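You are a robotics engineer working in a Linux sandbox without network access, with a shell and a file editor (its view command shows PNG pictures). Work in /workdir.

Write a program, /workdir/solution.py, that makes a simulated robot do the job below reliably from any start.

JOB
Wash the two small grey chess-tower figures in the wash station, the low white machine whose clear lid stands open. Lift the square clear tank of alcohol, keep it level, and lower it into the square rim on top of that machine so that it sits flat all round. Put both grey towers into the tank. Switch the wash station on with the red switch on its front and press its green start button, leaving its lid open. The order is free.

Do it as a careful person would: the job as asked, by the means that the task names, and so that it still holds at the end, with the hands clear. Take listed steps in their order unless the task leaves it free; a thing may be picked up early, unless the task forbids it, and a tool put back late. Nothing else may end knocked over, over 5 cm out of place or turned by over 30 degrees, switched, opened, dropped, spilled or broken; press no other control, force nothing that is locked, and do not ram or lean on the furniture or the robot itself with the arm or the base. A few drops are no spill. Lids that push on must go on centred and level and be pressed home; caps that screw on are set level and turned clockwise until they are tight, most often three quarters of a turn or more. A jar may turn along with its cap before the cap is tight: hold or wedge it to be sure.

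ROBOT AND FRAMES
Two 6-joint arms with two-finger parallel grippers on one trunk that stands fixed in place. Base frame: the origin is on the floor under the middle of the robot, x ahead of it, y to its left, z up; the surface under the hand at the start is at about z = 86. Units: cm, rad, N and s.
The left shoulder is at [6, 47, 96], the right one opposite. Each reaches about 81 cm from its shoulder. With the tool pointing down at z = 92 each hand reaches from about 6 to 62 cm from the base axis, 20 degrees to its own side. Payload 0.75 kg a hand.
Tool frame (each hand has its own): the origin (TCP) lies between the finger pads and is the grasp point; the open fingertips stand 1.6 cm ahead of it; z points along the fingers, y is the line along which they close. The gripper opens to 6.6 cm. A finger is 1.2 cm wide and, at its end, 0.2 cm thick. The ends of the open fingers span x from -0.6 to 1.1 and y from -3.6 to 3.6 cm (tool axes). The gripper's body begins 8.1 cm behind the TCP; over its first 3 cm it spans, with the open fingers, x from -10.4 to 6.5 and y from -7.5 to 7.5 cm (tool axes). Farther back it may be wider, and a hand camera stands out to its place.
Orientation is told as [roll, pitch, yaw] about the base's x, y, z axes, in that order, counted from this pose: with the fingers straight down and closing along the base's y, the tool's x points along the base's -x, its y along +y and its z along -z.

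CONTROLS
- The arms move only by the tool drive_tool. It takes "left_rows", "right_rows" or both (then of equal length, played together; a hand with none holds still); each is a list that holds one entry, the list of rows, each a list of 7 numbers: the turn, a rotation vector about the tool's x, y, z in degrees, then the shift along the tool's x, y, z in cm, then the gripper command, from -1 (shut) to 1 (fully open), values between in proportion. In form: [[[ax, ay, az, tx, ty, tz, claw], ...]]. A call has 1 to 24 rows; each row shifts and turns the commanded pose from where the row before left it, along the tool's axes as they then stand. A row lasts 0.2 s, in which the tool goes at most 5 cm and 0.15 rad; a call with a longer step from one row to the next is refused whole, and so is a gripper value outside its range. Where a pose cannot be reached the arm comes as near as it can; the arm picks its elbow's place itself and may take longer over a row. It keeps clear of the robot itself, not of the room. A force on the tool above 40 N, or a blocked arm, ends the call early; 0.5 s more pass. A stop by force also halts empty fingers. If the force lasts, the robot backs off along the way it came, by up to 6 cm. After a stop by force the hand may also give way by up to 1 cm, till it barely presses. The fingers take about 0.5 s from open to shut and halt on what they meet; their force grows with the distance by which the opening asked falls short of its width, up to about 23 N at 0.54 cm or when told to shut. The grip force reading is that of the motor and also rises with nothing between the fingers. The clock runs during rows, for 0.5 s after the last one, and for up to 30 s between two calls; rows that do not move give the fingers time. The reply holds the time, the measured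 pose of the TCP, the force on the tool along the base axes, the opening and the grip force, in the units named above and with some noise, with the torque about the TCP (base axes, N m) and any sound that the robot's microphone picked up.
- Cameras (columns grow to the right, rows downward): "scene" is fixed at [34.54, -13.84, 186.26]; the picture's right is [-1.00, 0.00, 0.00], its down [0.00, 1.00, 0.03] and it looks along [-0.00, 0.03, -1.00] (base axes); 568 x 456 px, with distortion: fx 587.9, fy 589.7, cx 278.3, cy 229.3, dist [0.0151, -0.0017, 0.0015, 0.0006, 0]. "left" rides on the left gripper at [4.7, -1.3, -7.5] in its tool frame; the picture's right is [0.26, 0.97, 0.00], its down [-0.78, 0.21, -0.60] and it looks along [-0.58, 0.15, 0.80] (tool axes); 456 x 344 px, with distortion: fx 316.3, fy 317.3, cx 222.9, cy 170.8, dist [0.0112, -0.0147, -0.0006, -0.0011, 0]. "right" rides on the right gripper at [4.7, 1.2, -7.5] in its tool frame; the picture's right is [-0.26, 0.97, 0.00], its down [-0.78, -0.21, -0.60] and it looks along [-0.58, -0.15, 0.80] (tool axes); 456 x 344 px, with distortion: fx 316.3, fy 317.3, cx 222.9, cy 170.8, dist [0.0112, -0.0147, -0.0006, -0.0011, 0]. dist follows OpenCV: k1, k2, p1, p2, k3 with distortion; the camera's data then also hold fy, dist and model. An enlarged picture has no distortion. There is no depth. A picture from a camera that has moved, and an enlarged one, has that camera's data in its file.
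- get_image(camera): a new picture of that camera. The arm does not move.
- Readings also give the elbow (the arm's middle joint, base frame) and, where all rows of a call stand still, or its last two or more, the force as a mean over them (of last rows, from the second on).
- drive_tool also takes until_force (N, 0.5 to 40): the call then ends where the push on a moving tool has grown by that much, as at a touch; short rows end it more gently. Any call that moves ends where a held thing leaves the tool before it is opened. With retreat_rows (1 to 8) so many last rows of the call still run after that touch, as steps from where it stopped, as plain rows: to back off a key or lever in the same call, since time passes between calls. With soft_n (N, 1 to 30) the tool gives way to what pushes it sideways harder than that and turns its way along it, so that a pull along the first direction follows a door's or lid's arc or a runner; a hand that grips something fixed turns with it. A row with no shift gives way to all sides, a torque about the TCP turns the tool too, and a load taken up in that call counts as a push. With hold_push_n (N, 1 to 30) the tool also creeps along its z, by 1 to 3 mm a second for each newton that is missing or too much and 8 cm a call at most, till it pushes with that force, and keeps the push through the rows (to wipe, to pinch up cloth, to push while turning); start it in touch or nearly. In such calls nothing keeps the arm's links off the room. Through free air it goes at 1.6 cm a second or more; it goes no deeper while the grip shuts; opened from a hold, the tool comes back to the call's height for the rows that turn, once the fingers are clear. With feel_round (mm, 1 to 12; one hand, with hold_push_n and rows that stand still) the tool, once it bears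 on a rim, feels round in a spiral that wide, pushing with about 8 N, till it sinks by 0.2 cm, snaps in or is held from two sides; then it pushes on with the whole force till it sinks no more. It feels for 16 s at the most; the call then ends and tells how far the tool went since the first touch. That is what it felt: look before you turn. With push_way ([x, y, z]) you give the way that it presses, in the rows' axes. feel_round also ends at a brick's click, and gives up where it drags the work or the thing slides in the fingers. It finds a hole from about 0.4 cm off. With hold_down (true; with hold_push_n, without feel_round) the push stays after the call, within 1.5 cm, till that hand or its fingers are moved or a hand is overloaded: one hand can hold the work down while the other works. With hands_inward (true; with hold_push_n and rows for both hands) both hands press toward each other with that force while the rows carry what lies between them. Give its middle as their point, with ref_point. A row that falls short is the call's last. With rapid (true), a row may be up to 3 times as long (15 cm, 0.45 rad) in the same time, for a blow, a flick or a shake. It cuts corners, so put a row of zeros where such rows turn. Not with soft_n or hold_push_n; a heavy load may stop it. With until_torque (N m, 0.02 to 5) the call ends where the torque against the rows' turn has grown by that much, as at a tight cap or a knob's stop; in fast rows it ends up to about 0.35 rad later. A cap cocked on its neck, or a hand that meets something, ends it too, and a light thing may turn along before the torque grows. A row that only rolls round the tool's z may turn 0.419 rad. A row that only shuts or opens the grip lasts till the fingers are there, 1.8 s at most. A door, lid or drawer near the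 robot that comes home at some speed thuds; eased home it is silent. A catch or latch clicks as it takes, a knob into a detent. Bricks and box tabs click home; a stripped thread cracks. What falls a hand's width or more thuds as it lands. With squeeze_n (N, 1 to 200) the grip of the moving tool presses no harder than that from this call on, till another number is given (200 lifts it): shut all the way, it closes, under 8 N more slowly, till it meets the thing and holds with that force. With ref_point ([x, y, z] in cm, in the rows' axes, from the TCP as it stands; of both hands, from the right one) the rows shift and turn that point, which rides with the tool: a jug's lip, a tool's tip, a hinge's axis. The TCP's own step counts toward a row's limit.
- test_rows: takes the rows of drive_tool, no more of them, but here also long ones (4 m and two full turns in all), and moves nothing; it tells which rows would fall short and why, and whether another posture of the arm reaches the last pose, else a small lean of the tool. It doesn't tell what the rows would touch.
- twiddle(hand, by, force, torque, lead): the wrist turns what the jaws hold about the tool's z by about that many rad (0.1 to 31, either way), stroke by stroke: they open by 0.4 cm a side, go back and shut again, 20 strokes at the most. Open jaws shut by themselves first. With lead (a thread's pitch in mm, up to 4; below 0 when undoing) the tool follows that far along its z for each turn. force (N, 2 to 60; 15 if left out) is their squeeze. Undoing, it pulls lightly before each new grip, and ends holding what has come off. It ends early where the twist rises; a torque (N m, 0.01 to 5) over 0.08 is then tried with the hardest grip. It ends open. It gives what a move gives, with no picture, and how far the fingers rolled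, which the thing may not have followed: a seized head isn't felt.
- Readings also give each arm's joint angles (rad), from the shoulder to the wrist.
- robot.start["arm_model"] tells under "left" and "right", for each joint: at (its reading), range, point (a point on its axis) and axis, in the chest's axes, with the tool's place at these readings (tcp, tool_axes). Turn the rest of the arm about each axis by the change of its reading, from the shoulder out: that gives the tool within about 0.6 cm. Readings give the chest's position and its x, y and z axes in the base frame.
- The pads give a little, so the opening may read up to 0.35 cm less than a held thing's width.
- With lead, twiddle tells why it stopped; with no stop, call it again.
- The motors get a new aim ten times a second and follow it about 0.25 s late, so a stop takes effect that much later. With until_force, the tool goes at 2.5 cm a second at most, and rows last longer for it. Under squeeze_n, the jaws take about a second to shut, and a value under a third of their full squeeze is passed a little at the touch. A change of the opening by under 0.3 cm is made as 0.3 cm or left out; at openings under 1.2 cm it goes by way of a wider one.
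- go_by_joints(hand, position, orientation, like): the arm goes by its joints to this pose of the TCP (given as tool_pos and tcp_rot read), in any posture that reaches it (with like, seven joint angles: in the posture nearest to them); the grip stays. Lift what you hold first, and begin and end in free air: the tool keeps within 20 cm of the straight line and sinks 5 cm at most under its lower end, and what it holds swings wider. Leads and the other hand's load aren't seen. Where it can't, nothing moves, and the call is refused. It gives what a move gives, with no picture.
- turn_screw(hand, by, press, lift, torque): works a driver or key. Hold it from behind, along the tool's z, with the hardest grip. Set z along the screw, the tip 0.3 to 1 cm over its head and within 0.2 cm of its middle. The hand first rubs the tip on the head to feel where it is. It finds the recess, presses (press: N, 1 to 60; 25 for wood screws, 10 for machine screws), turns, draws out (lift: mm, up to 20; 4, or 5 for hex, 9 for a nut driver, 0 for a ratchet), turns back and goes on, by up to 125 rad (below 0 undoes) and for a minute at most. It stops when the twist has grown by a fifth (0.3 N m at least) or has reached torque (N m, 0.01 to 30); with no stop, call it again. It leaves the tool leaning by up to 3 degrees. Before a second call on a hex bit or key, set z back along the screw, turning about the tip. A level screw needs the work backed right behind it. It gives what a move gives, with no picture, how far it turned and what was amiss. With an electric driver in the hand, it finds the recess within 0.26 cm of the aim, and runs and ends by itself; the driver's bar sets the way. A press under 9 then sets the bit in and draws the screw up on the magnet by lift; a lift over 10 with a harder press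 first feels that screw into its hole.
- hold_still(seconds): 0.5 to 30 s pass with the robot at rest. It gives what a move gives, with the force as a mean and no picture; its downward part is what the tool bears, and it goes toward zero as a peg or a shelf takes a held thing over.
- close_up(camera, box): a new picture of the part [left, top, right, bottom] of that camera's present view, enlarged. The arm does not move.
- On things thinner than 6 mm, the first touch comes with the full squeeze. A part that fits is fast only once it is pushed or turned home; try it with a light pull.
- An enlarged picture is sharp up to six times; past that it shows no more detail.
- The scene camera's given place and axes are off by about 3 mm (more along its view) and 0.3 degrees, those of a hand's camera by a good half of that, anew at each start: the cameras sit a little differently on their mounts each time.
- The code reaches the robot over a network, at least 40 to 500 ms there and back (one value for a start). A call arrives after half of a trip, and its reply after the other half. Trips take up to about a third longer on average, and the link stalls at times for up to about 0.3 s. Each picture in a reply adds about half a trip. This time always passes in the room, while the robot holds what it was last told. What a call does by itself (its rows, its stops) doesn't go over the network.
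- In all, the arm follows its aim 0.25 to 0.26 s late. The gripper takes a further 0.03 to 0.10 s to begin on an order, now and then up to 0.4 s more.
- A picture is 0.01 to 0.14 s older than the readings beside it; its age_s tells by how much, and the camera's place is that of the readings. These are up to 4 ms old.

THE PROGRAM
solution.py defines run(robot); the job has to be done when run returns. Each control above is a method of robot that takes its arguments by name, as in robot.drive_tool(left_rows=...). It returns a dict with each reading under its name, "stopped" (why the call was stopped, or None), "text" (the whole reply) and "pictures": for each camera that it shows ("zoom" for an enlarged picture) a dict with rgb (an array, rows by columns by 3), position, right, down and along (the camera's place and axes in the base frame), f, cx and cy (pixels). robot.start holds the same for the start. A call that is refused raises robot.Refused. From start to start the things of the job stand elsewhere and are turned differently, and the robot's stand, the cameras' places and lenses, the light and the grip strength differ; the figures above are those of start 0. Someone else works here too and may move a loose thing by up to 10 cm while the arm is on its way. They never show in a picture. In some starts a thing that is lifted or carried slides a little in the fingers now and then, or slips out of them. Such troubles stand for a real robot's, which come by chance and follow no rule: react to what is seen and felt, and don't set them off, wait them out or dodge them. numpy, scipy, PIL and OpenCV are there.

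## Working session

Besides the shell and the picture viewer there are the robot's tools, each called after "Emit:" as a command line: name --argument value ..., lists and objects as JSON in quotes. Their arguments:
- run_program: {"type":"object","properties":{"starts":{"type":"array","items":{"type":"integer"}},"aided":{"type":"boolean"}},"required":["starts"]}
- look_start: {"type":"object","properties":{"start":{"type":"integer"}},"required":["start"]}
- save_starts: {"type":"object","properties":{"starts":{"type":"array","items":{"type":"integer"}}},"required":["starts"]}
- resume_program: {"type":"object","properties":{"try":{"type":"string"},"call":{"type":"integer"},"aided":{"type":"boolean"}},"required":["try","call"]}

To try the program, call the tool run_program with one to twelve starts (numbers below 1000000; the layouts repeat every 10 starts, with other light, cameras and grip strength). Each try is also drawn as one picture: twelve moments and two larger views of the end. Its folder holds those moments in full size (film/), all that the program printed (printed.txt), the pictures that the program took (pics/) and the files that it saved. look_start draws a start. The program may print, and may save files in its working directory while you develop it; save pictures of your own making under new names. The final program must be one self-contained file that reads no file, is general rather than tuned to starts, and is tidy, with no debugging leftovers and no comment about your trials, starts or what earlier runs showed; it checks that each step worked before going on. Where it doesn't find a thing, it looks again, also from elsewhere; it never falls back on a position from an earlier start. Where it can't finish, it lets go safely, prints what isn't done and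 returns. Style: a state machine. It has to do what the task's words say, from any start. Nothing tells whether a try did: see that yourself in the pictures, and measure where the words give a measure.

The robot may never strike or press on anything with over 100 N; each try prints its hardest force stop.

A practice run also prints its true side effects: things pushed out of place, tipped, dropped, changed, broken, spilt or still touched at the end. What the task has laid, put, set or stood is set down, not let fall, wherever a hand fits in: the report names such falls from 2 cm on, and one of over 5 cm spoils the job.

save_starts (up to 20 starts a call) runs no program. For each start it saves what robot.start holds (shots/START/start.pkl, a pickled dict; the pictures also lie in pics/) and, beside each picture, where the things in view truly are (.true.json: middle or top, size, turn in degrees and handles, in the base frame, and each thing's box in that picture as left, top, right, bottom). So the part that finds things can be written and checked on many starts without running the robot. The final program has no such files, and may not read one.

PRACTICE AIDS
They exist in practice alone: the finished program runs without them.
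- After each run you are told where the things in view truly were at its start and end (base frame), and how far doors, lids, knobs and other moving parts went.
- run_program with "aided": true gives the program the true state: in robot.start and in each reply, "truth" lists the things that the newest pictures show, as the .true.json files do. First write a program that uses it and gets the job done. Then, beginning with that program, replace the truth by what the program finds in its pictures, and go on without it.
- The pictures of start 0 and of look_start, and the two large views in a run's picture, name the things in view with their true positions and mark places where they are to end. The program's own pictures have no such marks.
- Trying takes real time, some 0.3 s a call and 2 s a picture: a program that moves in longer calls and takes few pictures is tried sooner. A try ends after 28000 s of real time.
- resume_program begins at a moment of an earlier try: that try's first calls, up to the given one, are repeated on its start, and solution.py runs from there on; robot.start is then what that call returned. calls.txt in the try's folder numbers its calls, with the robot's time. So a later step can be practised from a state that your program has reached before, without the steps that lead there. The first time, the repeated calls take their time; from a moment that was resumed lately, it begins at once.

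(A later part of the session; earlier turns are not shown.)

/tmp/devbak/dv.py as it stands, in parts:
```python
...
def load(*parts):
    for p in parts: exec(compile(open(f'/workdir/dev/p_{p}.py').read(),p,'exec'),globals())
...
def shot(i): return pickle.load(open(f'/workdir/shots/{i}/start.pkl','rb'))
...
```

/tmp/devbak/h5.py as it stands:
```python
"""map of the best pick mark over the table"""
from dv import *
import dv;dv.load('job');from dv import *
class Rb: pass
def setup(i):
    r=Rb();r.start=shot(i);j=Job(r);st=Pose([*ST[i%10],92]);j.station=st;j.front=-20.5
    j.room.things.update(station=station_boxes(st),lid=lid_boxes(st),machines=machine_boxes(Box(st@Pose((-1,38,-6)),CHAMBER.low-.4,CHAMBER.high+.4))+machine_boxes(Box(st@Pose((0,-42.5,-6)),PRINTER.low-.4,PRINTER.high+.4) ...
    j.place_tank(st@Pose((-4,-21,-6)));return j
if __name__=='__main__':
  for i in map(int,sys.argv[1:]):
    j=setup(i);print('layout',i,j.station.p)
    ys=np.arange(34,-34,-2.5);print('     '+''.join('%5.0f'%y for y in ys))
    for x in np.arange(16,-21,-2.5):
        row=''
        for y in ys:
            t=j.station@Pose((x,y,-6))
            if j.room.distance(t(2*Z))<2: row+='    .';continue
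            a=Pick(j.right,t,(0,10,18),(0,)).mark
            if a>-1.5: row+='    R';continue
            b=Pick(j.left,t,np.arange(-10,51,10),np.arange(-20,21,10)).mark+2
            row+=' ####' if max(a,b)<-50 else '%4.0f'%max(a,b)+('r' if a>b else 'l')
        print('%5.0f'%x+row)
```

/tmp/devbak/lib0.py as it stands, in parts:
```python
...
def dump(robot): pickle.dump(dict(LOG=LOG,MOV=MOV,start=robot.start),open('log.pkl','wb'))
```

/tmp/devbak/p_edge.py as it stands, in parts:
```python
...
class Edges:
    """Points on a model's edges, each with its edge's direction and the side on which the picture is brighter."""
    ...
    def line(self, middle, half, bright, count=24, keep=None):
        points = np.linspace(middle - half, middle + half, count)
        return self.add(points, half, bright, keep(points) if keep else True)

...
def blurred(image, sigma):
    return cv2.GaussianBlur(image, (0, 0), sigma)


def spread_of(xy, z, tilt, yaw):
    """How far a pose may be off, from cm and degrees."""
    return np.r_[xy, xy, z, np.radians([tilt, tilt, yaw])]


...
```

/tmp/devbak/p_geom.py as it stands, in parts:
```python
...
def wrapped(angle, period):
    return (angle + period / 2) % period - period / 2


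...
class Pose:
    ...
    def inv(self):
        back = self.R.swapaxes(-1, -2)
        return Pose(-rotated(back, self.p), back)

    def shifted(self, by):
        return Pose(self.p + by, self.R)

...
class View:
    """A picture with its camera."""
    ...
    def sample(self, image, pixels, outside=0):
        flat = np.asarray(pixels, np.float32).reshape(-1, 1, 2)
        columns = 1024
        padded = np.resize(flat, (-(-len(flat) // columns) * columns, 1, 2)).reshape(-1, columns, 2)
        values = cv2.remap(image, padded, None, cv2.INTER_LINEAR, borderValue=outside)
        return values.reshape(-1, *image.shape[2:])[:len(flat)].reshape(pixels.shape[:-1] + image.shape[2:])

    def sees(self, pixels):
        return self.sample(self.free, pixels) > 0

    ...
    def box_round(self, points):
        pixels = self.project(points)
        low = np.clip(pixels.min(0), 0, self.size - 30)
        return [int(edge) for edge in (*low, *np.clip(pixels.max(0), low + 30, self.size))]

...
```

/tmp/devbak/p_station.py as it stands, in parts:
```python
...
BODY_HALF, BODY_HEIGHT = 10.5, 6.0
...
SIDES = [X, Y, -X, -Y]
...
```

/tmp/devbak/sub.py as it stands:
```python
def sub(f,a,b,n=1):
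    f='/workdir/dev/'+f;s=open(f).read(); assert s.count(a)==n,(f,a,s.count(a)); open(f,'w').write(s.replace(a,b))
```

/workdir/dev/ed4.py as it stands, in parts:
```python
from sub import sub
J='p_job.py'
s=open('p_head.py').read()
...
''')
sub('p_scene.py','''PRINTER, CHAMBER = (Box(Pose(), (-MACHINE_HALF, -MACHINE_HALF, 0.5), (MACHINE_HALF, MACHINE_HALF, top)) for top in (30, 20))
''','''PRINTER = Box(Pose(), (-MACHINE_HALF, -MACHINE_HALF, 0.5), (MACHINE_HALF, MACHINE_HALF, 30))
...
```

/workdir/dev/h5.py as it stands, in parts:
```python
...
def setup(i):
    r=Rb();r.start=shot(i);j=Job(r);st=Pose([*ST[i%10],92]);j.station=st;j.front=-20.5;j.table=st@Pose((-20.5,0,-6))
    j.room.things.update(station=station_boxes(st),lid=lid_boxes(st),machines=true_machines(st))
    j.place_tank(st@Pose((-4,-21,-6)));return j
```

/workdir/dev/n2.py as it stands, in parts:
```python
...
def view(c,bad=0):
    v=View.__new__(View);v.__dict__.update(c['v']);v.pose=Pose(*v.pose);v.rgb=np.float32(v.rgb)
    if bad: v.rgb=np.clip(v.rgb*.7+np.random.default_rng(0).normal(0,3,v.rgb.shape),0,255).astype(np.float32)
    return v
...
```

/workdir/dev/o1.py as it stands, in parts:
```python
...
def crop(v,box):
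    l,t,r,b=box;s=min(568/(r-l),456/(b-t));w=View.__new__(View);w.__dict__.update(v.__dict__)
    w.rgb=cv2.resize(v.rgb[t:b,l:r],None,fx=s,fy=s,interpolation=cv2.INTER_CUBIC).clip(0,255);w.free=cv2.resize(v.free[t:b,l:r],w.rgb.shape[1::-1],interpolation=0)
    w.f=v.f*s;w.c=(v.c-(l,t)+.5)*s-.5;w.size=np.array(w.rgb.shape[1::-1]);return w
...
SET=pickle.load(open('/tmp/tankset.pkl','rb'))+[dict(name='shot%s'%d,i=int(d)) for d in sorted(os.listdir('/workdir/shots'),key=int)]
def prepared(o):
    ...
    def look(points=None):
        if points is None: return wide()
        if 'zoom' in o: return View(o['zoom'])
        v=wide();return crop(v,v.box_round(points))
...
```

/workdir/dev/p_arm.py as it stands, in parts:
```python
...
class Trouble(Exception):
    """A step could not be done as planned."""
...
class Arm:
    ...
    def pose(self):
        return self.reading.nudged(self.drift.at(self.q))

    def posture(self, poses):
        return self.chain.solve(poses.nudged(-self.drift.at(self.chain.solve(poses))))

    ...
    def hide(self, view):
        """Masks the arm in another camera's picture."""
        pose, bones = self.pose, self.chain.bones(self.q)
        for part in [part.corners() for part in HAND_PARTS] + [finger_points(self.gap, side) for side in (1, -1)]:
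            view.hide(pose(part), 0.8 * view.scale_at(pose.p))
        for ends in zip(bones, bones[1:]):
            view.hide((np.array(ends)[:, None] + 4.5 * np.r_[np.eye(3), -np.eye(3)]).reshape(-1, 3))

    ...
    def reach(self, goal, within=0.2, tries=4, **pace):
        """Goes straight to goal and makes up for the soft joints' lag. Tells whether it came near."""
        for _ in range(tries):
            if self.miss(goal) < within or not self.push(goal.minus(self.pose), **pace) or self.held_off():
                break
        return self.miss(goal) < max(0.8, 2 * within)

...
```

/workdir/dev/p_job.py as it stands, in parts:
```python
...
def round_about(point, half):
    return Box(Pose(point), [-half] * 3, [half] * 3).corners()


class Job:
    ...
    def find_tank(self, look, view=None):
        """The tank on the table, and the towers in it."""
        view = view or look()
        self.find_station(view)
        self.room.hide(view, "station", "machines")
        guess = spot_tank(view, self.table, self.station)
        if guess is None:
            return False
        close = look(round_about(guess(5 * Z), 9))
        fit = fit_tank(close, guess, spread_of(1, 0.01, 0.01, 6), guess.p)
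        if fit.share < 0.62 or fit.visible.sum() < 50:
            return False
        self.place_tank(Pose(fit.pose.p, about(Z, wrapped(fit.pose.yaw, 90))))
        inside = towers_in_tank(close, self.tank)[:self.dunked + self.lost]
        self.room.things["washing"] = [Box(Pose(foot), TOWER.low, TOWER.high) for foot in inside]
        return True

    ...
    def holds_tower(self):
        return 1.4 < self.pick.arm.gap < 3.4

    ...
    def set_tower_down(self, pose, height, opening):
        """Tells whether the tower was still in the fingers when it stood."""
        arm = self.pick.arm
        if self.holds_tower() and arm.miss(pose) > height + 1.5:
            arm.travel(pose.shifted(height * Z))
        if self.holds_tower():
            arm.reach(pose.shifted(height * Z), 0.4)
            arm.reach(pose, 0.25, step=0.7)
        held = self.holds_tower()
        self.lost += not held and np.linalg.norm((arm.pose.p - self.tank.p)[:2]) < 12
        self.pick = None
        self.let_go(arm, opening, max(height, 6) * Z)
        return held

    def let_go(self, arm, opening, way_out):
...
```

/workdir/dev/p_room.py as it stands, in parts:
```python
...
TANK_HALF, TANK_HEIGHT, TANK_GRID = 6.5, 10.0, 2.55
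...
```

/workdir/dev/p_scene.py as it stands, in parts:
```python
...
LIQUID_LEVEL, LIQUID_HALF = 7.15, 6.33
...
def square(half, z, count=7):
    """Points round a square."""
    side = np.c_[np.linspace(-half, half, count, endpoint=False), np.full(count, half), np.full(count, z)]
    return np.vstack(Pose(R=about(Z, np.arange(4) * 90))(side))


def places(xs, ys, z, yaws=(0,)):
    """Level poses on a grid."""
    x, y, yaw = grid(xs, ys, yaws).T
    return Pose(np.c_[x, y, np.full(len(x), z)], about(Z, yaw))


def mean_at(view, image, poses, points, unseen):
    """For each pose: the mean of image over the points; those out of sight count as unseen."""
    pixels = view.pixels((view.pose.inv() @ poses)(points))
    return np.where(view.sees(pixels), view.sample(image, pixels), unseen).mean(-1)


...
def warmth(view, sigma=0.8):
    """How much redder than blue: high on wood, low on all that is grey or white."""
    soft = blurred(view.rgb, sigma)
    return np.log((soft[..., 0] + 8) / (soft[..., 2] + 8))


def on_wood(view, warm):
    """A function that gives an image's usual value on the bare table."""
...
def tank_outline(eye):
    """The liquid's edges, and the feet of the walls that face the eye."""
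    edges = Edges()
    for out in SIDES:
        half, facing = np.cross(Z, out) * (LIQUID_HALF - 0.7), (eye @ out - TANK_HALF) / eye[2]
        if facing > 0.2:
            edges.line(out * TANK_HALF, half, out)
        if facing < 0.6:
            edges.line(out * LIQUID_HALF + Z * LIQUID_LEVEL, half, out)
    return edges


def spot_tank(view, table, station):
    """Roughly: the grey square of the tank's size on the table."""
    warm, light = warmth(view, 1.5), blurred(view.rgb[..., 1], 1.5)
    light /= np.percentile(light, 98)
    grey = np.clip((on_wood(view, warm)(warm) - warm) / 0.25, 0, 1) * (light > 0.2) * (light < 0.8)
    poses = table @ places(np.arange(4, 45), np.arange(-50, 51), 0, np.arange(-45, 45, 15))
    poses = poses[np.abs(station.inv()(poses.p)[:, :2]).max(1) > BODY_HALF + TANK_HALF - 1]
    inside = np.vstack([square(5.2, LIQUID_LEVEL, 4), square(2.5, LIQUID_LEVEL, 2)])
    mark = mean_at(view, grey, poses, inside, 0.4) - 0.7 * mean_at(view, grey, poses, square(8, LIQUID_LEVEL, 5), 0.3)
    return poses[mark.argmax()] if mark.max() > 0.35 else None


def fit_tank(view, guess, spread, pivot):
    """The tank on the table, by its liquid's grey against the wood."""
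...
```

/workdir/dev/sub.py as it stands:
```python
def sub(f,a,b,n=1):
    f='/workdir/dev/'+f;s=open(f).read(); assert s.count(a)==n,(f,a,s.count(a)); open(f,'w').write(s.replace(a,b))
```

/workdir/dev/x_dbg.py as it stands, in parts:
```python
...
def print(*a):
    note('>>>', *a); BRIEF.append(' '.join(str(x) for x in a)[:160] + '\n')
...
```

```bash
cd /workdir/dev; export OMP_NUM_THREADS=1; time python o1.py; cat h5.py
```

```text
110 of 110 err [0.12 0.26 3.13 4.43] share [0.66 0.82 0.97] spot [0.6  1.16 3.52] yaw [0.12 0.46 1.07]
75 of 80 err [0.14 0.24 0.35 0.36] share [0.66 0.78 0.92] spot [1.03 2.04 2.1 ] yaw [0.32 0.72 2.26]
018_2:5 True 0.70/120 err 0.2 spot 1.1 [-0.22  0.55]
025_39:164 True 0.97/96 err 3.4 spot 3.5 [-0.14  0.03]
035_106:15 True 0.66/120 err 4.4 spot 3.0 [-0.12  0.7 ]
035_106:126 True 0.66/96 err 0.2 spot 3.5 [0.01 0.73]
shot15 False 0.36/90 err 2.7 spot 4.0 [-0.36  0.55]
shot100 False 0.31/114 err 2.6 spot 2.1 [-0.36  0.53]
shot106 False 0.42/120 err 4.4 spot 3.0 [-0.12  0.7 ]
shot112 False 0.38/99 err 2.3 spot 2.1 [-0.39  0.45]
shot123 True 0.73/117 err 0.2 spot 1.2 [-0.01  0.51]
shot127 True 0.66/120 err 0.3 spot 2.1 [-0.11  0.57]
shot128 False 0.94/33 err 1.2 spot 4.5 [-0.27  0.18]
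"""offline Job with the true room"""
from dv import *
import dv;dv.load('job');from dv import *
class Rb:
    class Refused(Exception): pass
def true_machines(st): return machine_boxes(st@Pose((-11.2,27,-6)),1,((10.2,11.0,6.4),(9.7,10.2,21.5)))+machine_boxes(st@Pose((-10.7,-32,-6)),-1,((10.7,10.5,9.4),(10.4,9.3,31.6)))
def setup(i):
    r=Rb();r.start=shot(i);j=Job(r);st=Pose([*ST[i%10],92]);j.station=st;j.front=-20.5;j.table=st@Pose((-20.5,0,-6))
    j.room.things.update(station=station_boxes(st),lid=lid_boxes(st),machines=true_machines(st))
    j.place_tank(st@Pose((-4,-21,-6)));return j
real	2m4.231s
user	3m47.562s
sys	0m3.516s
```

View /workdir/dev/m.png

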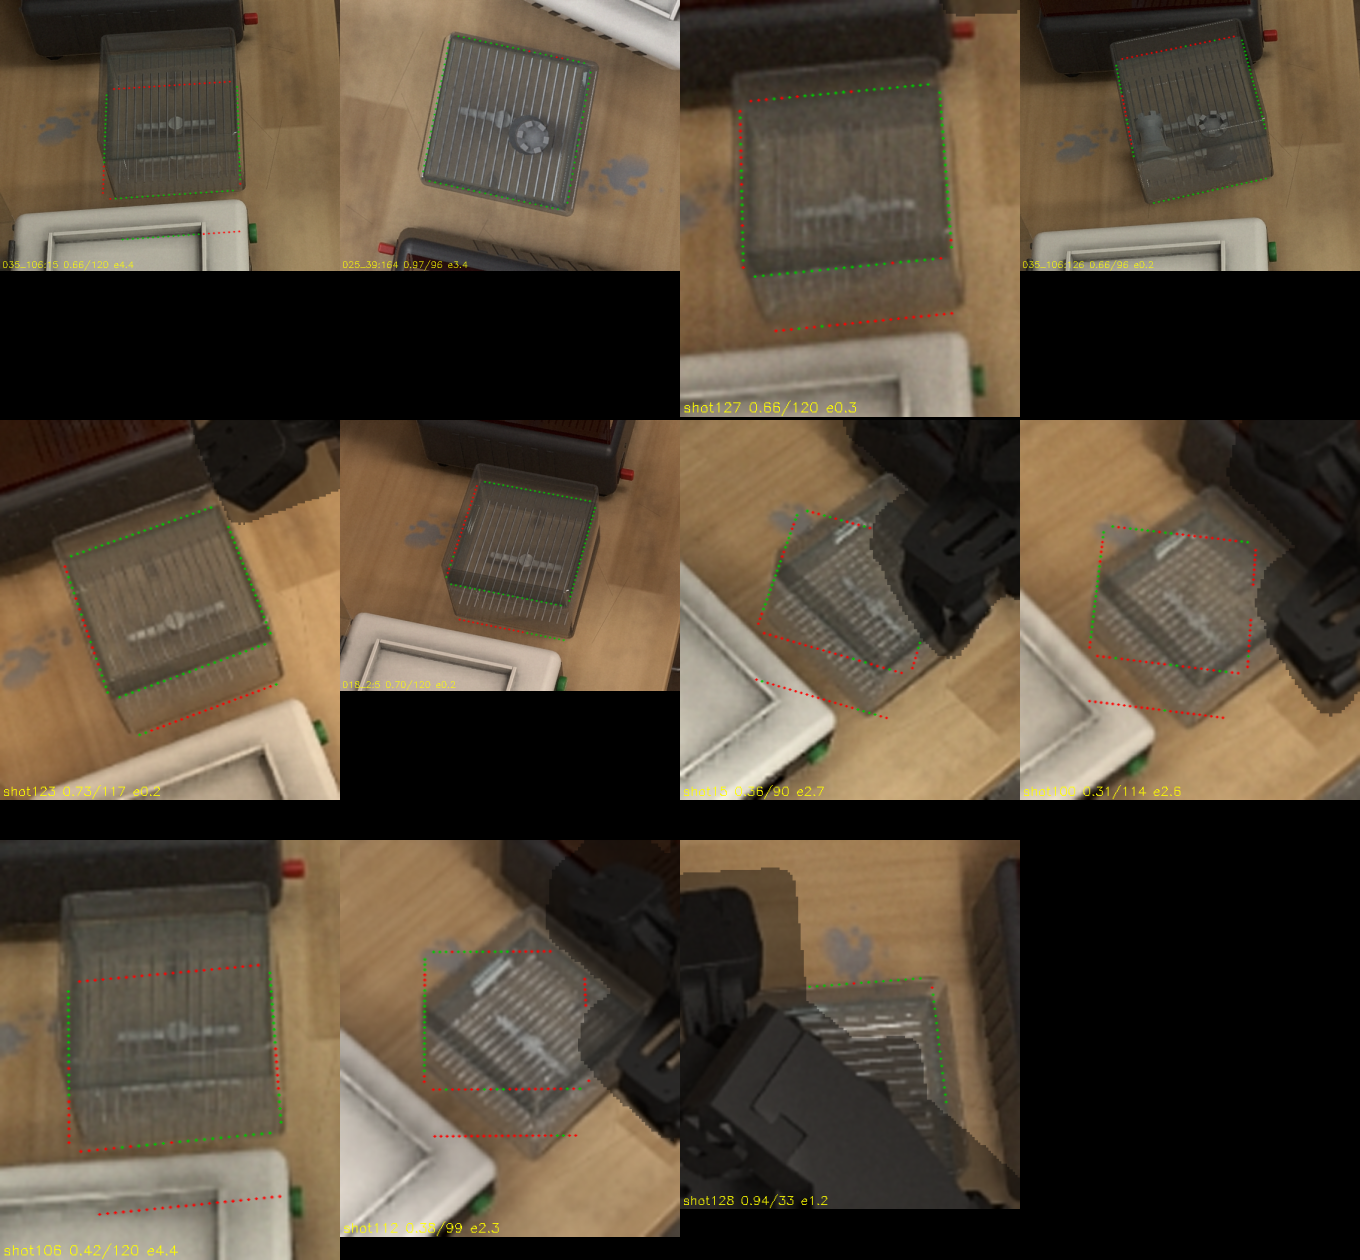

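```bash
cd /workdir/dev; export OMP_NUM_THREADS=1; cat > o2.py <<'E'
"""rough tank spot variants"""
from o1 import *
def seen_at(view,image,poses,points,unseen):
    pixels = view.pixels((view.pose.inv() @ poses)(points))
    return np.where(view.sees(pixels), view.sample(image, pixels), unseen)
def variants(view,table,station):
    warm, light = warmth(view, 1.5), blurred(view.rgb[..., 1], 1.5)
    light /= np.percentile(light, 98)
    poses = table @ places(np.arange(4, 45), np.arange(-50, 51), 0, np.arange(-45, 45, 15))
    poses = poses[np.abs(station.inv()(poses.p)[:, :2]).max(1) > BODY_HALF + TANK_HALF - 1]
    out={}
    for full in (.25,.15):
        grey = np.clip((on_wood(view, warm)(warm) - warm) / full, 0, 1) * (light > 0.2) * (light < 0.8)
        a=seen_at(view,grey,poses,np.vstack([square(5.2, LIQUID_LEVEL, 4), square(2.5, LIQUID_LEVEL, 2)]),.4).mean(-1)
        b=seen_at(view,grey,poses,np.vstack([square(5.5, LIQUID_LEVEL, 5), square(5.5,.3,5), square(2.5, LIQUID_LEVEL, 2)]),.4).mean(-1)
        b6=seen_at(view,grey,poses,np.vstack([square(5.5, LIQUID_LEVEL, 5), square(5.5,.3,5), square(2.5, LIQUID_LEVEL, 2)]),.6).mean(-1)
        o0=seen_at(view,grey,poses,square(8, LIQUID_LEVEL, 5),.3).mean(-1)
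        o1=np.minimum(*[seen_at(view,grey,poses,square(7.7,z,5),.3) for z in(0,9)]).mean(-1)
        for n,m in dict(old=a-.7*o0,new=b-.7*o1,new6=b6-.7*o1,new1=b-o1).items(): out[n,full]=poses[m.argmax()],m.max()
    return out
def job(k):
    o=SET[k];j,look,T=prepared(o);v=look();j.room.hide(v,'station','machines')
    return {n:(np.linalg.norm((p.p-T.p)[:2]),abs(wrapped(p.yaw-T.yaw,90)),m) for n,(p,m) in variants(v,j.table,j.station).items()}
if __name__=='__main__':
    K=[k for k in range(len(SET)) if k%3==0 or SET[k]['name'] in('035_106:15','035_106:126','018_2:5') or SET[k]['name'][0]=='s']
    K=[k for k in K if SET[k]['name'] not in('shot128','025_39:164')]
    with Pool(2) as P:R=P.map(job,K)
    for n in R[0]:
        A=np.array([r[n] for r in R]);print(n,'pos',np.percentile(A[:,0],(50,90,97,100)),'yaw>10:',(A[:,1]>10).sum(),'yaw>20:',(A[:,1]>20).sum(),'mark',np.percentile(A[:,2],(0,10,50)),[SET[k]['name'] for k,a in zip(K,A) if a[0]>2.2 or a[1]>20])
E
time python o2.py
```

```text
('old', 0.25) pos [1.07 2.06 2.53 4.03] yaw>10: 3 yaw>20: 3 mark [0.59 0.75 0.87] ['035_106:15', '035_106:126', 'shot15', 'shot100', 'shot106', 'shot112']
('new', 0.25) pos [0.59 1.18 2.06 3.48] yaw>10: 3 yaw>20: 3 mark [0.55 0.76 0.86] ['shot15', 'shot100', 'shot112', 'shot113']
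('new6', 0.25) pos [1.08 1.18 2.06 2.07] yaw>10: 0 yaw>20: 0 mark [0.65 0.79 0.87] []
('new1', 0.25) pos [0.56 1.18 2.06 3.48] yaw>10: 3 yaw>20: 3 mark [0.49 0.71 0.83] ['shot15', 'shot100', 'shot112', 'shot113']
('old', 0.15) pos [1.11 2.07 3.03 4.51] yaw>10: 10 yaw>20: 7 mark [0.58 0.73 0.84] ['019_14:5', '021_14:5', '025_31:5', '031_31:15', '035_106:15', '035_106:126', 'shot5', 'shot15', 'shot100', 'shot106', 'shot107', 'shot112', 'shot117', 'shot149']
('new', 0.15) pos [0.67 1.23 1.8  3.37] yaw>10: 2 yaw>20: 2 mark [0.59 0.77 0.88] ['shot15', 'shot100']
('new6', 0.15) pos [1.   1.23 2.06 3.37] yaw>10: 2 yaw>20: 2 mark [0.68 0.8  0.88] ['shot15', 'shot100']
('new1', 0.15) pos [0.59 1.23 1.8  3.37] yaw>10: 2 yaw>20: 2 mark [0.53 0.72 0.84] ['shot15', 'shot100']
real	2m30.979s
user	4m35.700s
sys	0m9.227s
```

```bash
cd /workdir/dev; export OMP_NUM_THREADS=1; python - <<'E'
from sub import sub
sub('p_scene.py','''def mean_at(view, image, poses, points, unseen):
    """For each pose: the mean of image over the points; those out of sight count as unseen."""
    pixels = view.pixels((view.pose.inv() @ poses)(points))
    return np.where(view.sees(pixels), view.sample(image, pixels), unseen).mean(-1)
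''','''def values_at(view, image, poses, points, unseen):
    """For each pose: image at the points; those out of sight count as unseen."""
    pixels = view.pixels((view.pose.inv() @ poses)(points))
    return np.where(view.sees(pixels), view.sample(image, pixels), unseen)


def mean_at(view, image, poses, points, unseen):
    return values_at(view, image, poses, points, unseen).mean(-1)
''')
sub('p_scene.py','''    """Roughly: the grey square of the tank's size on the table."""''','''    """Roughly: a grey patch of the tank's shape, with wood round its foot or, on its far sides, round its top."""''')
sub('p_scene.py','''    inside = np.vstack([square(5.2, LIQUID_LEVEL, 4), square(2.5, LIQUID_LEVEL, 2)])
    mark = mean_at(view, grey, poses, inside, 0.4) - 0.7 * mean_at(view, grey, poses, square(8, LIQUID_LEVEL, 5), 0.3)
''','''    inside = np.vstack([square(5.5, 0.3, 5), square(5.5, LIQUID_LEVEL, 5), square(2.5, LIQUID_LEVEL, 2)])
    around = np.minimum(*(values_at(view, grey, poses, square(7.7, z, 5), 0.3) for z in (0, 9)))
    mark = mean_at(view, grey, poses, inside, 0.6) - 0.7 * around.mean(-1)
''')
sub('p_scene.py','return poses[mark.argmax()] if mark.max() > 0.35 else None','return poses[mark.argmax()] if mark.max() > 0.45 else None')
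E
cat > o3.py <<'E'
"""fine tank fit variants; per-edge hit shares and misses at the fit"""
from o1 import *
def prep(k):
    o=SET[k];j,look,T=prepared(o);v=look();j.room.hide(v,'station','machines');g=spot_tank(v,j.table,j.station)
    return k,j.room,g,T
if not os.path.exists('/tmp/o3.pkl'):
    with Pool(2) as P:R=P.map(prep,[k for k in range(len(SET)) if SET[k]['name'] not in('shot128','025_39:164')])
    pickle.dump(R,open('/tmp/o3.pkl','wb'))
R=pickle.load(open('/tmp/o3.pkl','rb'))
def model(foot,z,near):
    def f(eye):
        edges = Edges()
        for out in SIDES:
            half, facing = np.cross(Z, out) * (LIQUID_HALF - 0.7), (eye @ out - TANK_HALF) / eye[2]
            if facing > 0.2: edges.line(out * foot+z*Z, half, out)
            if facing < near: edges.line(out * LIQUID_HALF + Z * LIQUID_LEVEL, half, out)
        return edges
    return f
V={'old':(6.5,0,.6,()),'old_st':(6.5,0,.6,('station',)),'foot':(6.33,.25,.6,('station',)),'foot2':(6.4,.1,.6,('station',)),'foot_n9':(6.33,.25,.9,('station',)),'foot_m':(6.33,.25,.9,('station','machines'))}
def job(r):
    k,room,g,T=r;o=SET[k];out={}
    for n,(a,z,near,hide) in V.items():
        if 'zoom' in o:c=View(o['zoom'])
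        else:
            j=setup(o['i']);v=View(j.robot.start['pictures']['scene'])
            for arm in j.arms:arm.hide(v)
            c=crop(v,v.box_round(round_about(g(5*Z),9)))
        room.hide(c,*hide);dv.tank_outline=model(a,z,near)
        f=dv.fit_tank(c,g,spread_of(1,.01,.01,6),g.p);eye=T.inv()(c.pose.p)
        out[n]=np.linalg.norm((f.pose.p-T.p)[:2]),f.share,f.visible.sum(),np.abs(eye[:2]/eye[2]).max(),abs(wrapped(f.pose.yaw-T.yaw,90))
    return out
if __name__=='__main__':
    R=[r for r in R if (np.abs((e:=r[3].inv()(View(SET[r[0]]['wide'] if 'wide' in SET[r[0]] else shot(SET[r[0]]['i'])['pictures']['scene']).pose.p))[:2])/e[2]).max()>.25]
    print(len(R))
    with Pool(2) as P:O=P.map(job,R)
    for n in V:
        A=np.array([o[n] for o in O]);print(n,'pos',np.percentile(A[:,0],(50,90,100)),'yaw',np.percentile(A[:,4],(50,90,100)),'share',np.percentile(A[:,1],(0,5,10,50)),'vis',A[:,2].min(),[(SET[r[0]]['name'],round(a[0],1),round(a[1],2)) for r,a in zip(R,A) if a[0]>.6 or a[1]<.7])
E
time python o3.py
```

```text
121
old pos [0.12 0.23 1.29] yaw [0.26 0.54 1.06] share [0.66 0.75 0.78 0.94] vis 53.0 [('035_106:126', np.float64(0.2), np.float64(0.66)), ('shot106', np.float64(0.5), np.float64(0.69)), ('shot113', np.float64(1.3), np.float64(0.89)), ('shot127', np.float64(0.3), np.float64(0.67))]
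old_st pos [0.12 0.23 1.29] yaw [0.25 0.54 1.06] share [0.65 0.76 0.79 0.95] vis 53.0 [('035_106:126', np.float64(0.2), np.float64(0.66)), ('shot113', np.float64(1.3), np.float64(0.89)), ('shot127', np.float64(0.3), np.float64(0.65))]
foot pos [0.16 0.26 1.29] yaw [0.19 0.52 1.14] share [0.66 0.79 0.81 0.94] vis 54.0 [('035_106:126', np.float64(0.2), np.float64(0.66)), ('shot113', np.float64(1.3), np.float64(0.89)), ('shot127', np.float64(0.3), np.float64(0.68))]
foot2 pos [0.12 0.23 1.29] yaw [0.2  0.46 0.98] share [0.64 0.79 0.81 0.96] vis 53.0 [('035_106:126', np.float64(0.1), np.float64(0.66)), ('shot113', np.float64(1.3), np.float64(0.89)), ('shot127', np.float64(0.3), np.float64(0.64))]
foot_n9 pos [0.16 0.26 1.29] yaw [0.19 0.52 1.14] share [0.68 0.79 0.81 0.94] vis 54.0 [('shot113', np.float64(1.3), np.float64(0.89)), ('shot127', np.float64(0.3), np.float64(0.68))]
foot_m pos [0.17 0.27 3.27] yaw [0.18 0.53 1.19] share [0.7  0.77 0.8  0.94] vis 54.0 [('016_6:181', np.float64(3.3), np.float64(0.78)), ('shot113', np.float64(1.3), np.float64(0.89)), ('shot127', np.float64(0.2), np.float64(0.7))]
real	3m6.116s
user	5m38.409s
sys	0m6.282s
```

```bash
cd /workdir/dev; export OMP_NUM_THREADS=1; python - <<'E'
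from sub import sub
sub('p_scene.py','''    """The liquid's edges, and the feet of the walls that face the eye."""''','''    """The edges of the liquid's surface, and of its bottom on the sides that face the eye."""''')
sub('p_scene.py','edges.line(out * TANK_HALF, half, out)\n        if facing < 0.6:','edges.line(out * LIQUID_HALF, half, out)\n        if facing < 0.9:')
sub('p_job.py','''        close = look(round_about(guess(5 * Z), 9))
''','''        close = look(round_about(guess(5 * Z), 9))
        self.room.hide(close, "station")
''')
sub('p_job.py','if fit.share < 0.62 or fit.visible.sum() < 50:','if fit.share < 0.6 or fit.visible.sum() < 60:')
sub('p_job.py','''            arm.reach(pose, 0.25, step=0.7)
        held = self.holds_tower()
''','''            arm.reach(pose, 0.25, step=0.7)
        held = self.holds_tower()
        if held and arm.pose.p[2] > pose.p[2] + 3:
            arm.snags.append(arm.posture(pose))
            arm.reach(pose.shifted(height * Z), 1.0)
            raise Trouble("the tower meets something on its way down")
''')
E
cat st.sh; bash st.sh 035_start149; echo; bash st.sh 035_start130
```

```text
#!/bin/bash
# st.sh RUN [n]: the seating part of the notes
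f=$(ls -d /workdir/runs/$1*)/notes.txt
a=$(grep -m1 '^carry_tank' $f | awk '{print $3}')
python /workdir/dev/nts.py $1 $a $((a+${2:-22})) | grep -v 'refit_station\|fit_station\|tower figure' | sed 's/the force on the tool.*//; s/ clear.*//; s/fit_tank_over_rim \([^ ]*\) at [^]]*]/fit \1/; s/ middle .*//' | awk '/ fit /{c++; if(c>1)next} !/ fit /{c=0} {print}' | cut -c1-140
116 r reach True at [47.57 -27.5 104.51] miss [-0.2 -0.2 0.05] lag [-0.1 0.3 -2.6] F [1.8, 1.4, -20.4] gap 0.38 slack 14
carry_tank call 116 t 229.4
seat_tank call 118 t 238.2
* 119 wash tank ([50.5, -14.8, 101.9], 5, -90.0, None)
119 fit 0.57/116 moved [0.01 -0.32 0.46] [3.1 0.5 1.5]
tank over seat [-0.51 -1.42 5.04] [4.5 -1.4 2.6]
* 120 wash tank ([50.6, -14.8, 102.0], 5, -90.0, None)
121 r reach True at [45.13 -12.07 100.32] miss [0.1 0.09 0.11] lag [-0.3 -0.4 -2.3] F [-16.0, -14.8, -13.1] gap 0.38 slack 12
* 122 wash tank ([51.5, -12.7, 99.5], 5, -93.0, None)
122 fit 0.76/114 moved [0.16 -0.08 0.02] [0.5 -0.8 1.1]
tank over seat [0.75 0.48 2.61] [3.1 -3.8 1.2]
* 123 wash tank ([51.6, -12.7, 99.5], 5, -93.0, None)
124 r reach True at [45.17 -11.7 100.45] miss [-0. -0. 0.05] lag [-0.3 -0.4 -2.3] F [-17.1, -14.6, -17.0] gap 0.38 slack 12
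125 r reach True at [45.29 -11.61 99.11] miss [-0.12 -0.1 -0.51] lag [-0.2 -0.2 -1.8] F [1.6, 1.6, -0.5] gap 0.38 slack 13
126 r push True at [44.6 -12.42 98.8] lag [0. -0. -2.1] F [19.7, 16.3, -4.3] gap 0.38 slack 14
127 r push True at [44.87 -12.86 98.69] lag [0.4 -0.7 0.5] F [-13.6, -16.1, 3.0] gap 0.29 slack 11
* 128 wash tank ([51.0, -13.4, 97.6], 5, -92.0, None)
128 fit 0.96/67 moved [0.03 0. 0.69] [4.5 -0.8 -1.2]
tank over seat [0.03 0. 0.69] [4.5 -0.8 -1.2]
! 130 seat_tank 267.6 stopped in row 22 (right hand): 
131 r push False at [44.65 -12.75 98.78] lag [0. -0. -0.] F [-0.2, -1.4, 0.7] gap 0.38 slack 13
132 r push True at [44.83 -12.77 98.7] lag [0.2 -0.2 0.5] F [-12.5, -10.2, 1.4] gap 0.29 slack 11
133 r push True at [44.83 -12.77 98.71] lag [0.2 -0.2 0.5] F [-12.2, -9.4, 0.2] gap 0.29 slack 11
release_tank call 133 t 271.7
134 r set_fingers at [44.71 -12.77 98.01] lag [0.1 -0.2 -0.2] F [-13.5, -10.3, -4.2] gap 2.78 slack 11
135 r push True at [44.34 -16.17 104.64] lag [-0. 0.1 -0.7] F [-1.2, -0.9, -8.9] gap 2.78 slack 9
136 r push True at [44.37 -19.04 110.05] lag [0. 0. -0.6] F [-0.4, -0.4, -7.5] gap 2.78 slack 8
137 r travel at [19.74 -36.08 112.] lag [-0.1 0. 0.2] F [6.1, 3.9, 7.3] gap 6.58 slack 22
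* 138 wash tank ([51.0, -13.3, 97.6], 5, -92.0, None)
138 fit 0.98/88 moved [0.06 0.12 0.66] [4.2 -1.4 -1.5]
tank over seat [0.06 0.12 0.66] [4.2 -1.4 -1.5]
>>> release_tank: the tank sits on the rim's edge

105 r reach True at [46.96 -22.55 104.79] miss [-0.21 -0.03 0.03] lag [0. 0.3 -2.6] F [3.3, 2.3, -21.1] gap 0.42 slack 12
carry_tank call 105 t 240.3
seat_tank call 107 t 249.2
* 108 wash tank ([50.3, -8.9, 99.3], 2, -90.0, None)
108 fit 0.58/117 moved [-0.25 0.33 0.29] [1.3 3.2 -1.6]
tank over seat [-0.57 -0.7 2.27] [4.9 0.2 -0.3]
* 109 wash tank ([50.4, -8.8, 99.3], 2, -90.0, None)
110 r reach True at [44.34 -7.27 103.49] miss [-0.02 -0.15 0.06] lag [-0.2 -0.1 -2.1] F [-20.1, -16.5, -18.6] gap 0.47 slack 9
* 111 wash tank ([51.2, -7.1, 99.1], 2, -90.0, None)
111 fit 0.87/107 moved [-0.41 0.24 -0.51] [-0.7 2. -1.]
tank over seat [0.31 1.07 2.13] [1.9 -1. -0.7]
* 112 wash tank ([51.2, -7.1, 99.2], 2, -90.0, None)
! 114 seat_tank 258.4 stopped in row 5 (right hand): 
115 r reach False at [44.75 -7.68 102.35] miss [-0.3 -0.25 1.52] lag [-0. -0. -0.] F [0.7, 1.5, 0.1] gap 0.42 slack 9
116 r reach True at [44.52 -7.92 102.19] miss [-0.06 -0. -0.22] lag [0.1 -0. 0.2] F [15.5, 9.2, 7.4] gap 0.39 slack 10
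117 r push True at [43.54 -8.66 101.71] lag [0.1 0.2 -0.3] F [21.5, 18.6, 2.9] gap 0.39 slack 11
118 r push True at [43.62 -8.53 101.67] lag [0.1 0.5 0.2] F [-10.9, -2.5, -6.6] gap 0.31 slack 8
* 119 wash tank ([50.6, -8.1, 97.8], 6, -88.0, None)
119 fit 1.00/79 moved [0.07 0.11 0.86] [2.5 -4.8 2.2]
tank over seat [0.07 0.11 0.86] [2.5 -4.8 2.2]
! 121 seat_tank 272.6 stopped in row 18 (right hand): 
122 r push False at [43.86 -8.57 101.8] lag [0. 0. -0.] F [1.4, 1.8, -0.2] gap 0.34 slack 9
123 r push True at [44.03 -8.41 101.6] lag [0.2 0.2 0.5] F [-9.1, -4.5, -1.7] gap 0.29 slack 8
124 r push True at [44.04 -8.39 101.59] lag [0.2 0.2 0.5] F [-10.0, -3.3, -0.3] gap 0.29 slack 8
release_tank call 124 t 276.6
125 r set_fingers at [43.96 -8.66 101.26] lag [0.1 -0.1 0.2] F [-10.3, -6.7, -1.7] gap 2.78 slack 8
126 r push True at [43.89 -12.88 107.17] lag [0.1 -0.1 -0.7] F [-0.5, 1.2, -8.2] gap 2.78 slack 7
127 r travel at [19.77 -36.31 112.06] lag [-0.2 -0.3 0.1] F [7.2, 3.0, 6.5] gap 6.58 slack 22
```

```bash
cd /workdir/dev; cat p_tank.py x_dbg.py h6.py
```

```text
# ---------------------------------------------------------------- the tank over the rim

RIM_WALL = Box(Pose(), (RIM_IN, -RIM_OUT, 0), (RIM_OUT, RIM_OUT, RIM_HEIGHT))
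TANK_ROUND = 0.75
FULL_LEVEL = 7.35       # of the liquid, with the towers in it


def on_liquid(pose):
    """The level frame in which the liquid's surface keeps its place."""
    return Pose(pose(LIQUID_LEVEL * Z) - LIQUID_LEVEL * Z, about(Z, pose.yaw))


def far_liquid_edges(eye):
    edges = Edges()
    for out in SIDES:
        if eye @ out < 0:
            edges.line(out * LIQUID_HALF + Z * FULL_LEVEL, np.cross(Z, out) * (LIQUID_HALF - 0.7), Z, 16)
    return edges


def tank_feet(eye):
    """The lower edges of the walls that face the eye."""
    edges = Edges()
    for out in SIDES:
        if eye @ out > TANK_HALF + 2:
            edges.line(out * TANK_HALF, np.cross(Z, out) * (TANK_HALF - 0.8), -Z)
    return edges


def tank_uprights(eye):
    """The rounded upright edges that bound the tank's outline."""
    edges = Edges()
    for side in (1, -1):
        axes = square(TANK_HALF - TANK_ROUND, 3.6, 1)
        outs = side * unit(np.cross(Z, axes - eye))
        k = ((axes * outs).sum(1)).argmax()
        edges.line(axes[k] + TANK_ROUND * outs[k], 3.2 * Z, outs[k], 30)
    return edges


def unlike_tank(view, tank):
    """From 0 where the picture has the filled tank's grey to 1 where it differs."""
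    pixels = view.project(tank(grid(*[np.linspace(-5, 5, 7)] * 2, (4, 5.5, 7))))
    pixels = pixels[view.sees(pixels)]
    light, warm = np.log(blurred(view.rgb[..., 1], 0.8) + 8), warmth(view, 1.0)
    light, warm = (image - np.median(view.sample(image, pixels)) for image in (light, warm))
    return np.clip(np.hypot(light / 0.45, warm / 0.22), 0.3, 1)


def fit_tank_over_rim(view, guess, spread, spans=(12, 7, 4)):
    """Without spans there is no coarse search."""
    light = np.log(blurred(view.rgb.mean(2), 0.6) + 8)
    colour, unlike = np.dstack([blurred(light, 0.6), 1.5 * warmth(view, 1.0)]), unlike_tank(view, guess)
    rough = [Sight(view, light, tank_feet, 0.2), Sight(view, unlike, tank_uprights, 0.5),
             Sight(view, unlike, far_liquid_edges, 0.5, on_liquid)]
    fine = [Sight(view, light, tank_feet, 0.025), Sight(view, colour, tank_uprights, 0.05),
            Sight(view, colour, far_liquid_edges, 0.05, on_liquid)]
    return best_fit(rough, fine, guess, spread, guess(5 * Z), spans, (12, 8, 6, 4, 3, 3), 0.92, 3)


def sight_tank_over_rim(view, station, guesses, spread, holder):
    """The tank's pose, measured against the station in the same picture, or None. The holder arm may be in the way."""
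    fit = refit_station(view, station, guesses[0])
    if fit.share < 0.5:
        return None
    view.pose = station @ fit.pose.inv() @ view.pose
    holder.hide(view)
    for near_side in (90, 180):
        view.hide(station(RIM_WALL.corners() @ about(Z, near_side).T))
    best = max((fit_tank_over_rim(view, guess, spread) for guess in guesses), key=lambda fit: fit.hit.sum())
    if best.share < 0.68:
        best = max(best, fit_tank_over_rim(view, guesses[0], spread, ()), key=lambda fit: fit.hit.sum())
    if best.share < 0.75:
        shifts = grid((-2.2, 0, 2.2), (-2.2, 0, 2.2), (0,))
        fits = [fit_tank_over_rim(view, guesses[-1].shifted(by), 1.5 * spread) for by in shifts]
        best = max([best] + fits, key=lambda fit: fit.hit.sum() + 10 * (fit is best))
    return best.pose if best.share > 0.55 else None


# ================================================================ development wrapper
import pickle, sys, io, traceback, time
np.set_printoptions(precision=2, suppress=True, linewidth=200)
LOG, OUT, BRIEF, FITS = [], [], [], []
def note(*a):
    OUT.append(' '.join(str(x) for x in a) + '\n')
def print(*a):
    note('>>>', *a); BRIEF.append(' '.join(str(x) for x in a)[:160] + '\n')
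class Spy:
    def __init__(s, robot):
        s.robot = robot; s.start = robot.start; s.Refused = robot.Refused; s.tag = ''; s.last = robot.start; s.known = {}; s.n = 0; s.pics = 0
        s.truth = {}; s.see(robot.start)
    def see(s, r):
        for t in r.get('truth', []):
            s.truth[t['name']] = t
            if not any(w in t['name'] for w in ('wash', 'tower')): continue
            now = (t.get('centre'), t.get('tilt'), t.get('yaw') if 'tank' in t['name'] or t['name'] == 'wash station' else 0, t.get('now'))
            if s.known.get(t['name']) != now and (t['name'] in s.known or 'station ' not in t['name']): note('     *', s.n, t['name'], now)
            s.known[t['name']] = now
    def __getattr__(s, name):
        def call(**kw):
            r = getattr(s.robot, name)(**kw); s.n += 1
            if 'left_tool_pos' in r: s.last = {k: v for k, v in r.items() if k not in ('pictures', 'truth')}
            LOG.append(dict(tag=s.tag, call=name, kw=kw, r=r, last=s.last, n=s.n))
            ex = [l for l in r['text'].split('\n') if l and not l.startswith(('t:', 'left_', 'right_', 'chest', 'right joints', 'left joints', 'stops so far'))]
            if name == 'drive_tool' and (ex or r['stopped']):
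                note('   !', s.n, s.tag, r['t'], r['stopped'], ex)
                if r['stopped'] or 'click' not in str(ex): BRIEF.append(f"! {s.n} {s.tag} {r['stopped']} {ex}"[:170] + '\n')
            if r.get('pictures'): s.pics += 1; s.see(r)
            return r
        return call
SPY = None
def overlay(fit, txt):
    view = fit.sights[0].view
    im = np.uint8(np.clip(view.rgb[:, :, ::-1] * np.where(view.free, 1.15, .7)[..., None], 0, 255)).copy()
    px = np.vstack([view.project(g.frame(fit.pose)(g.found.points)) for g in fit.sights])
    for u, h, v in zip(px, fit.hit, fit.visible):
        if v: cv2.circle(im, tuple(np.int32(u * 16).tolist()), 16, (0, 200, 0) if h else (0, 0, 255), -1, cv2.LINE_AA, 4)
    cv2.putText(im, txt, (3, im.shape[0] - 6), 0, .5, (0, 255, 255), 1)
    FITS.append((SPY.n, txt, cv2.imencode('.jpg', im, [1, 88])[1]))
def watch_fit(name):
    f = globals()[name]
    def g(view, guess, *a, **k):
        fit = f(view, guess, *a, **k); d = fit.pose.minus(guess)
        if name != 'fit_tower' or guess.tilt < 45 or fit.share > .55:
            note('   ', SPY.n, name, '%.2f/%d' % (fit.share, fit.visible.sum()), 'at', fit.pose.p, 'moved', d[:3], np.degrees(d[3:]).round(1))
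            overlay(fit, '%d %s %.2f/%d' % (SPY.n, name[4:], fit.share, fit.visible.sum()))
        return fit
    globals()[name] = g
for name in 'fit_station refit_station fit_tank fit_tower fit_tank_over_rim fit_panel'.split(): watch_fit(name)
def watch(owner, name, after):
    f = getattr(owner, name) if owner else globals()[name]
    def g(*a, **k):
        r = f(*a, **k); after(r, *a, **k); return r
    g.__name__ = name
    if owner: setattr(owner, name, g)
    else: globals()[name] = g
def arm_note(what):
    def after(r, a, *args, **k):
        e = a.reading.minus(a.aim); L = SPY.last
        extra = 'miss %s' % args[0].minus(a.pose)[:3] if what == 'reach' else ''
        note('   ', SPY.n, a.side[0], what, r if r is not None else '', 'at', a.pose.p, extra, 'lag', e[:3].round(1), 'F', L[a.side + '_contact_force'], 'gap', a.gap, 'slack %.0f' % a.chain.slack(a.reading), 'clear %.1f' % a.clearance(a.q))
    return after
for name in ('reach', 'travel', 'set_fingers'): watch(Arm, name, arm_note(name))
_push = Arm.push
def push(a, *args, **k):
    r = _push(a, *args, **k)
    if sys._getframe(1).f_code.co_name != 'reach': arm_note('push')(r, a)
    return r
Arm.push = push
watch(Arm, 'learn', lambda r, a, *_: note('    drift', a.side, a.drift.at(a.q)[:3], np.degrees(a.drift.at(a.q)[3:]).round(1)))
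watch(Pick, '__init__', lambda r, p, *_: note('    pick', p.arm.side, 'mark %.1f' % p.mark, 'lean', p.lean, 'bank', p.bank, 'heading %.0f' % wrapped(p.pose.yaw - 180, 360)))
watch(None, 'towers_in_tank', lambda r, v, k: note('    in tank', [k.inv()(p)[:2] for p in r]))
watch(None, 'spot_towers', lambda r, *_, **k: note('    spots', [p[:2] for p in r]))
watch(None, 'find_machine', lambda r, v, t, s: note('    machine', r and (t.inv()(r[0].pose.p)[:2], r[1].high[2])))
watch(None, 'plan_wall_grip', lambda r, *_: note('    grip', r[0].p, r[0].R[:, 2], 'seat yaw', r[1].yaw))
watch(None, 'changed_area', lambda r, *_: note('    changed', r))
watch(None, 'switch_slid', lambda r, *_: note('    slid', r))
watch(None, 'message', lambda r, *_: note('    text', r))
watch(Job, 'watch_tank', lambda r, j, *_: note('    tank over seat', j.station.inv()(r.p), np.degrees(r.minus(j.seat)[3:]).round(1), 'middle', r(5 * Z) - j.station.p))
def extra(r, j, g, s):
    j.overhead(round_about(j.station(6 * Z), 14))
    LOG[-2]['meta'] = dict(station=(j.station.p, j.station.R), guess=(g[0].p, g[0].R), spread=s, seen=(r.p, r.R), seat=(j.seat.p, j.seat.R), left=(j.left.pose.p, j.left.pose.R), right=(j.right.pose.p, j.right.pose.R))
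watch(Job, 'watch_tank', extra)
def staged(name):
    f = getattr(Job, name)
    def g(self, *a):
        SPY.tag = name; note(name, 'call', SPY.n, 't', SPY.last.get('t')); return f(self, *a)
    g.__name__ = name; setattr(Job, name, g)
for name in STATES: staged(name)
def run(robot):
    global SPY
    SPY = Spy(robot); t0 = time.process_time()
    try: main(SPY)
    except Exception: print(traceback.format_exc()[-160:]); note(traceback.format_exc())
    finally:
        if type(robot).__name__ != 'R': pickle.dump(dict(LOG=LOG, start=SPY.start), open('log.pkl', 'wb'))
        pickle.dump(FITS, open('fits.pkl', 'wb')); open('notes.txt', 'w').write(''.join(OUT))
        sys.stdout.write(''.join(BRIEF[:12]) + f"t {SPY.last.get('t')} calls {SPY.n} pics {SPY.pics} cpu {time.process_time()-t0:.0f}\n")
def main(robot): Job(robot).run()
"""h6.py RUN from to: per call tool, tank and towers"""
from dv import *
L=logof(sys.argv[1]);a,b=map(int,sys.argv[2:4])
for e in L:
    if a<=e['n']<=b and e['call'] in('drive_tool','hold_still'):
        l=e['last'];T={t['name']:t for t in e['r'].get('truth',[])};rows=e['kw'].get('right_rows') or e['kw'].get('left_rows') or [[]]
        print(e['n'],e['tag'][:8],'t',l['t'],'rows',len(rows[0]),l['right_tool_pos'],'F',l['right_contact_force'],'gap',l['right_finger_gap'],*[f"{k[:6]} {T[k]['centre']} {T[k].get('tilt')}" for k in(sys.argv[4:] or ['wash tank']) if k in T])
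```

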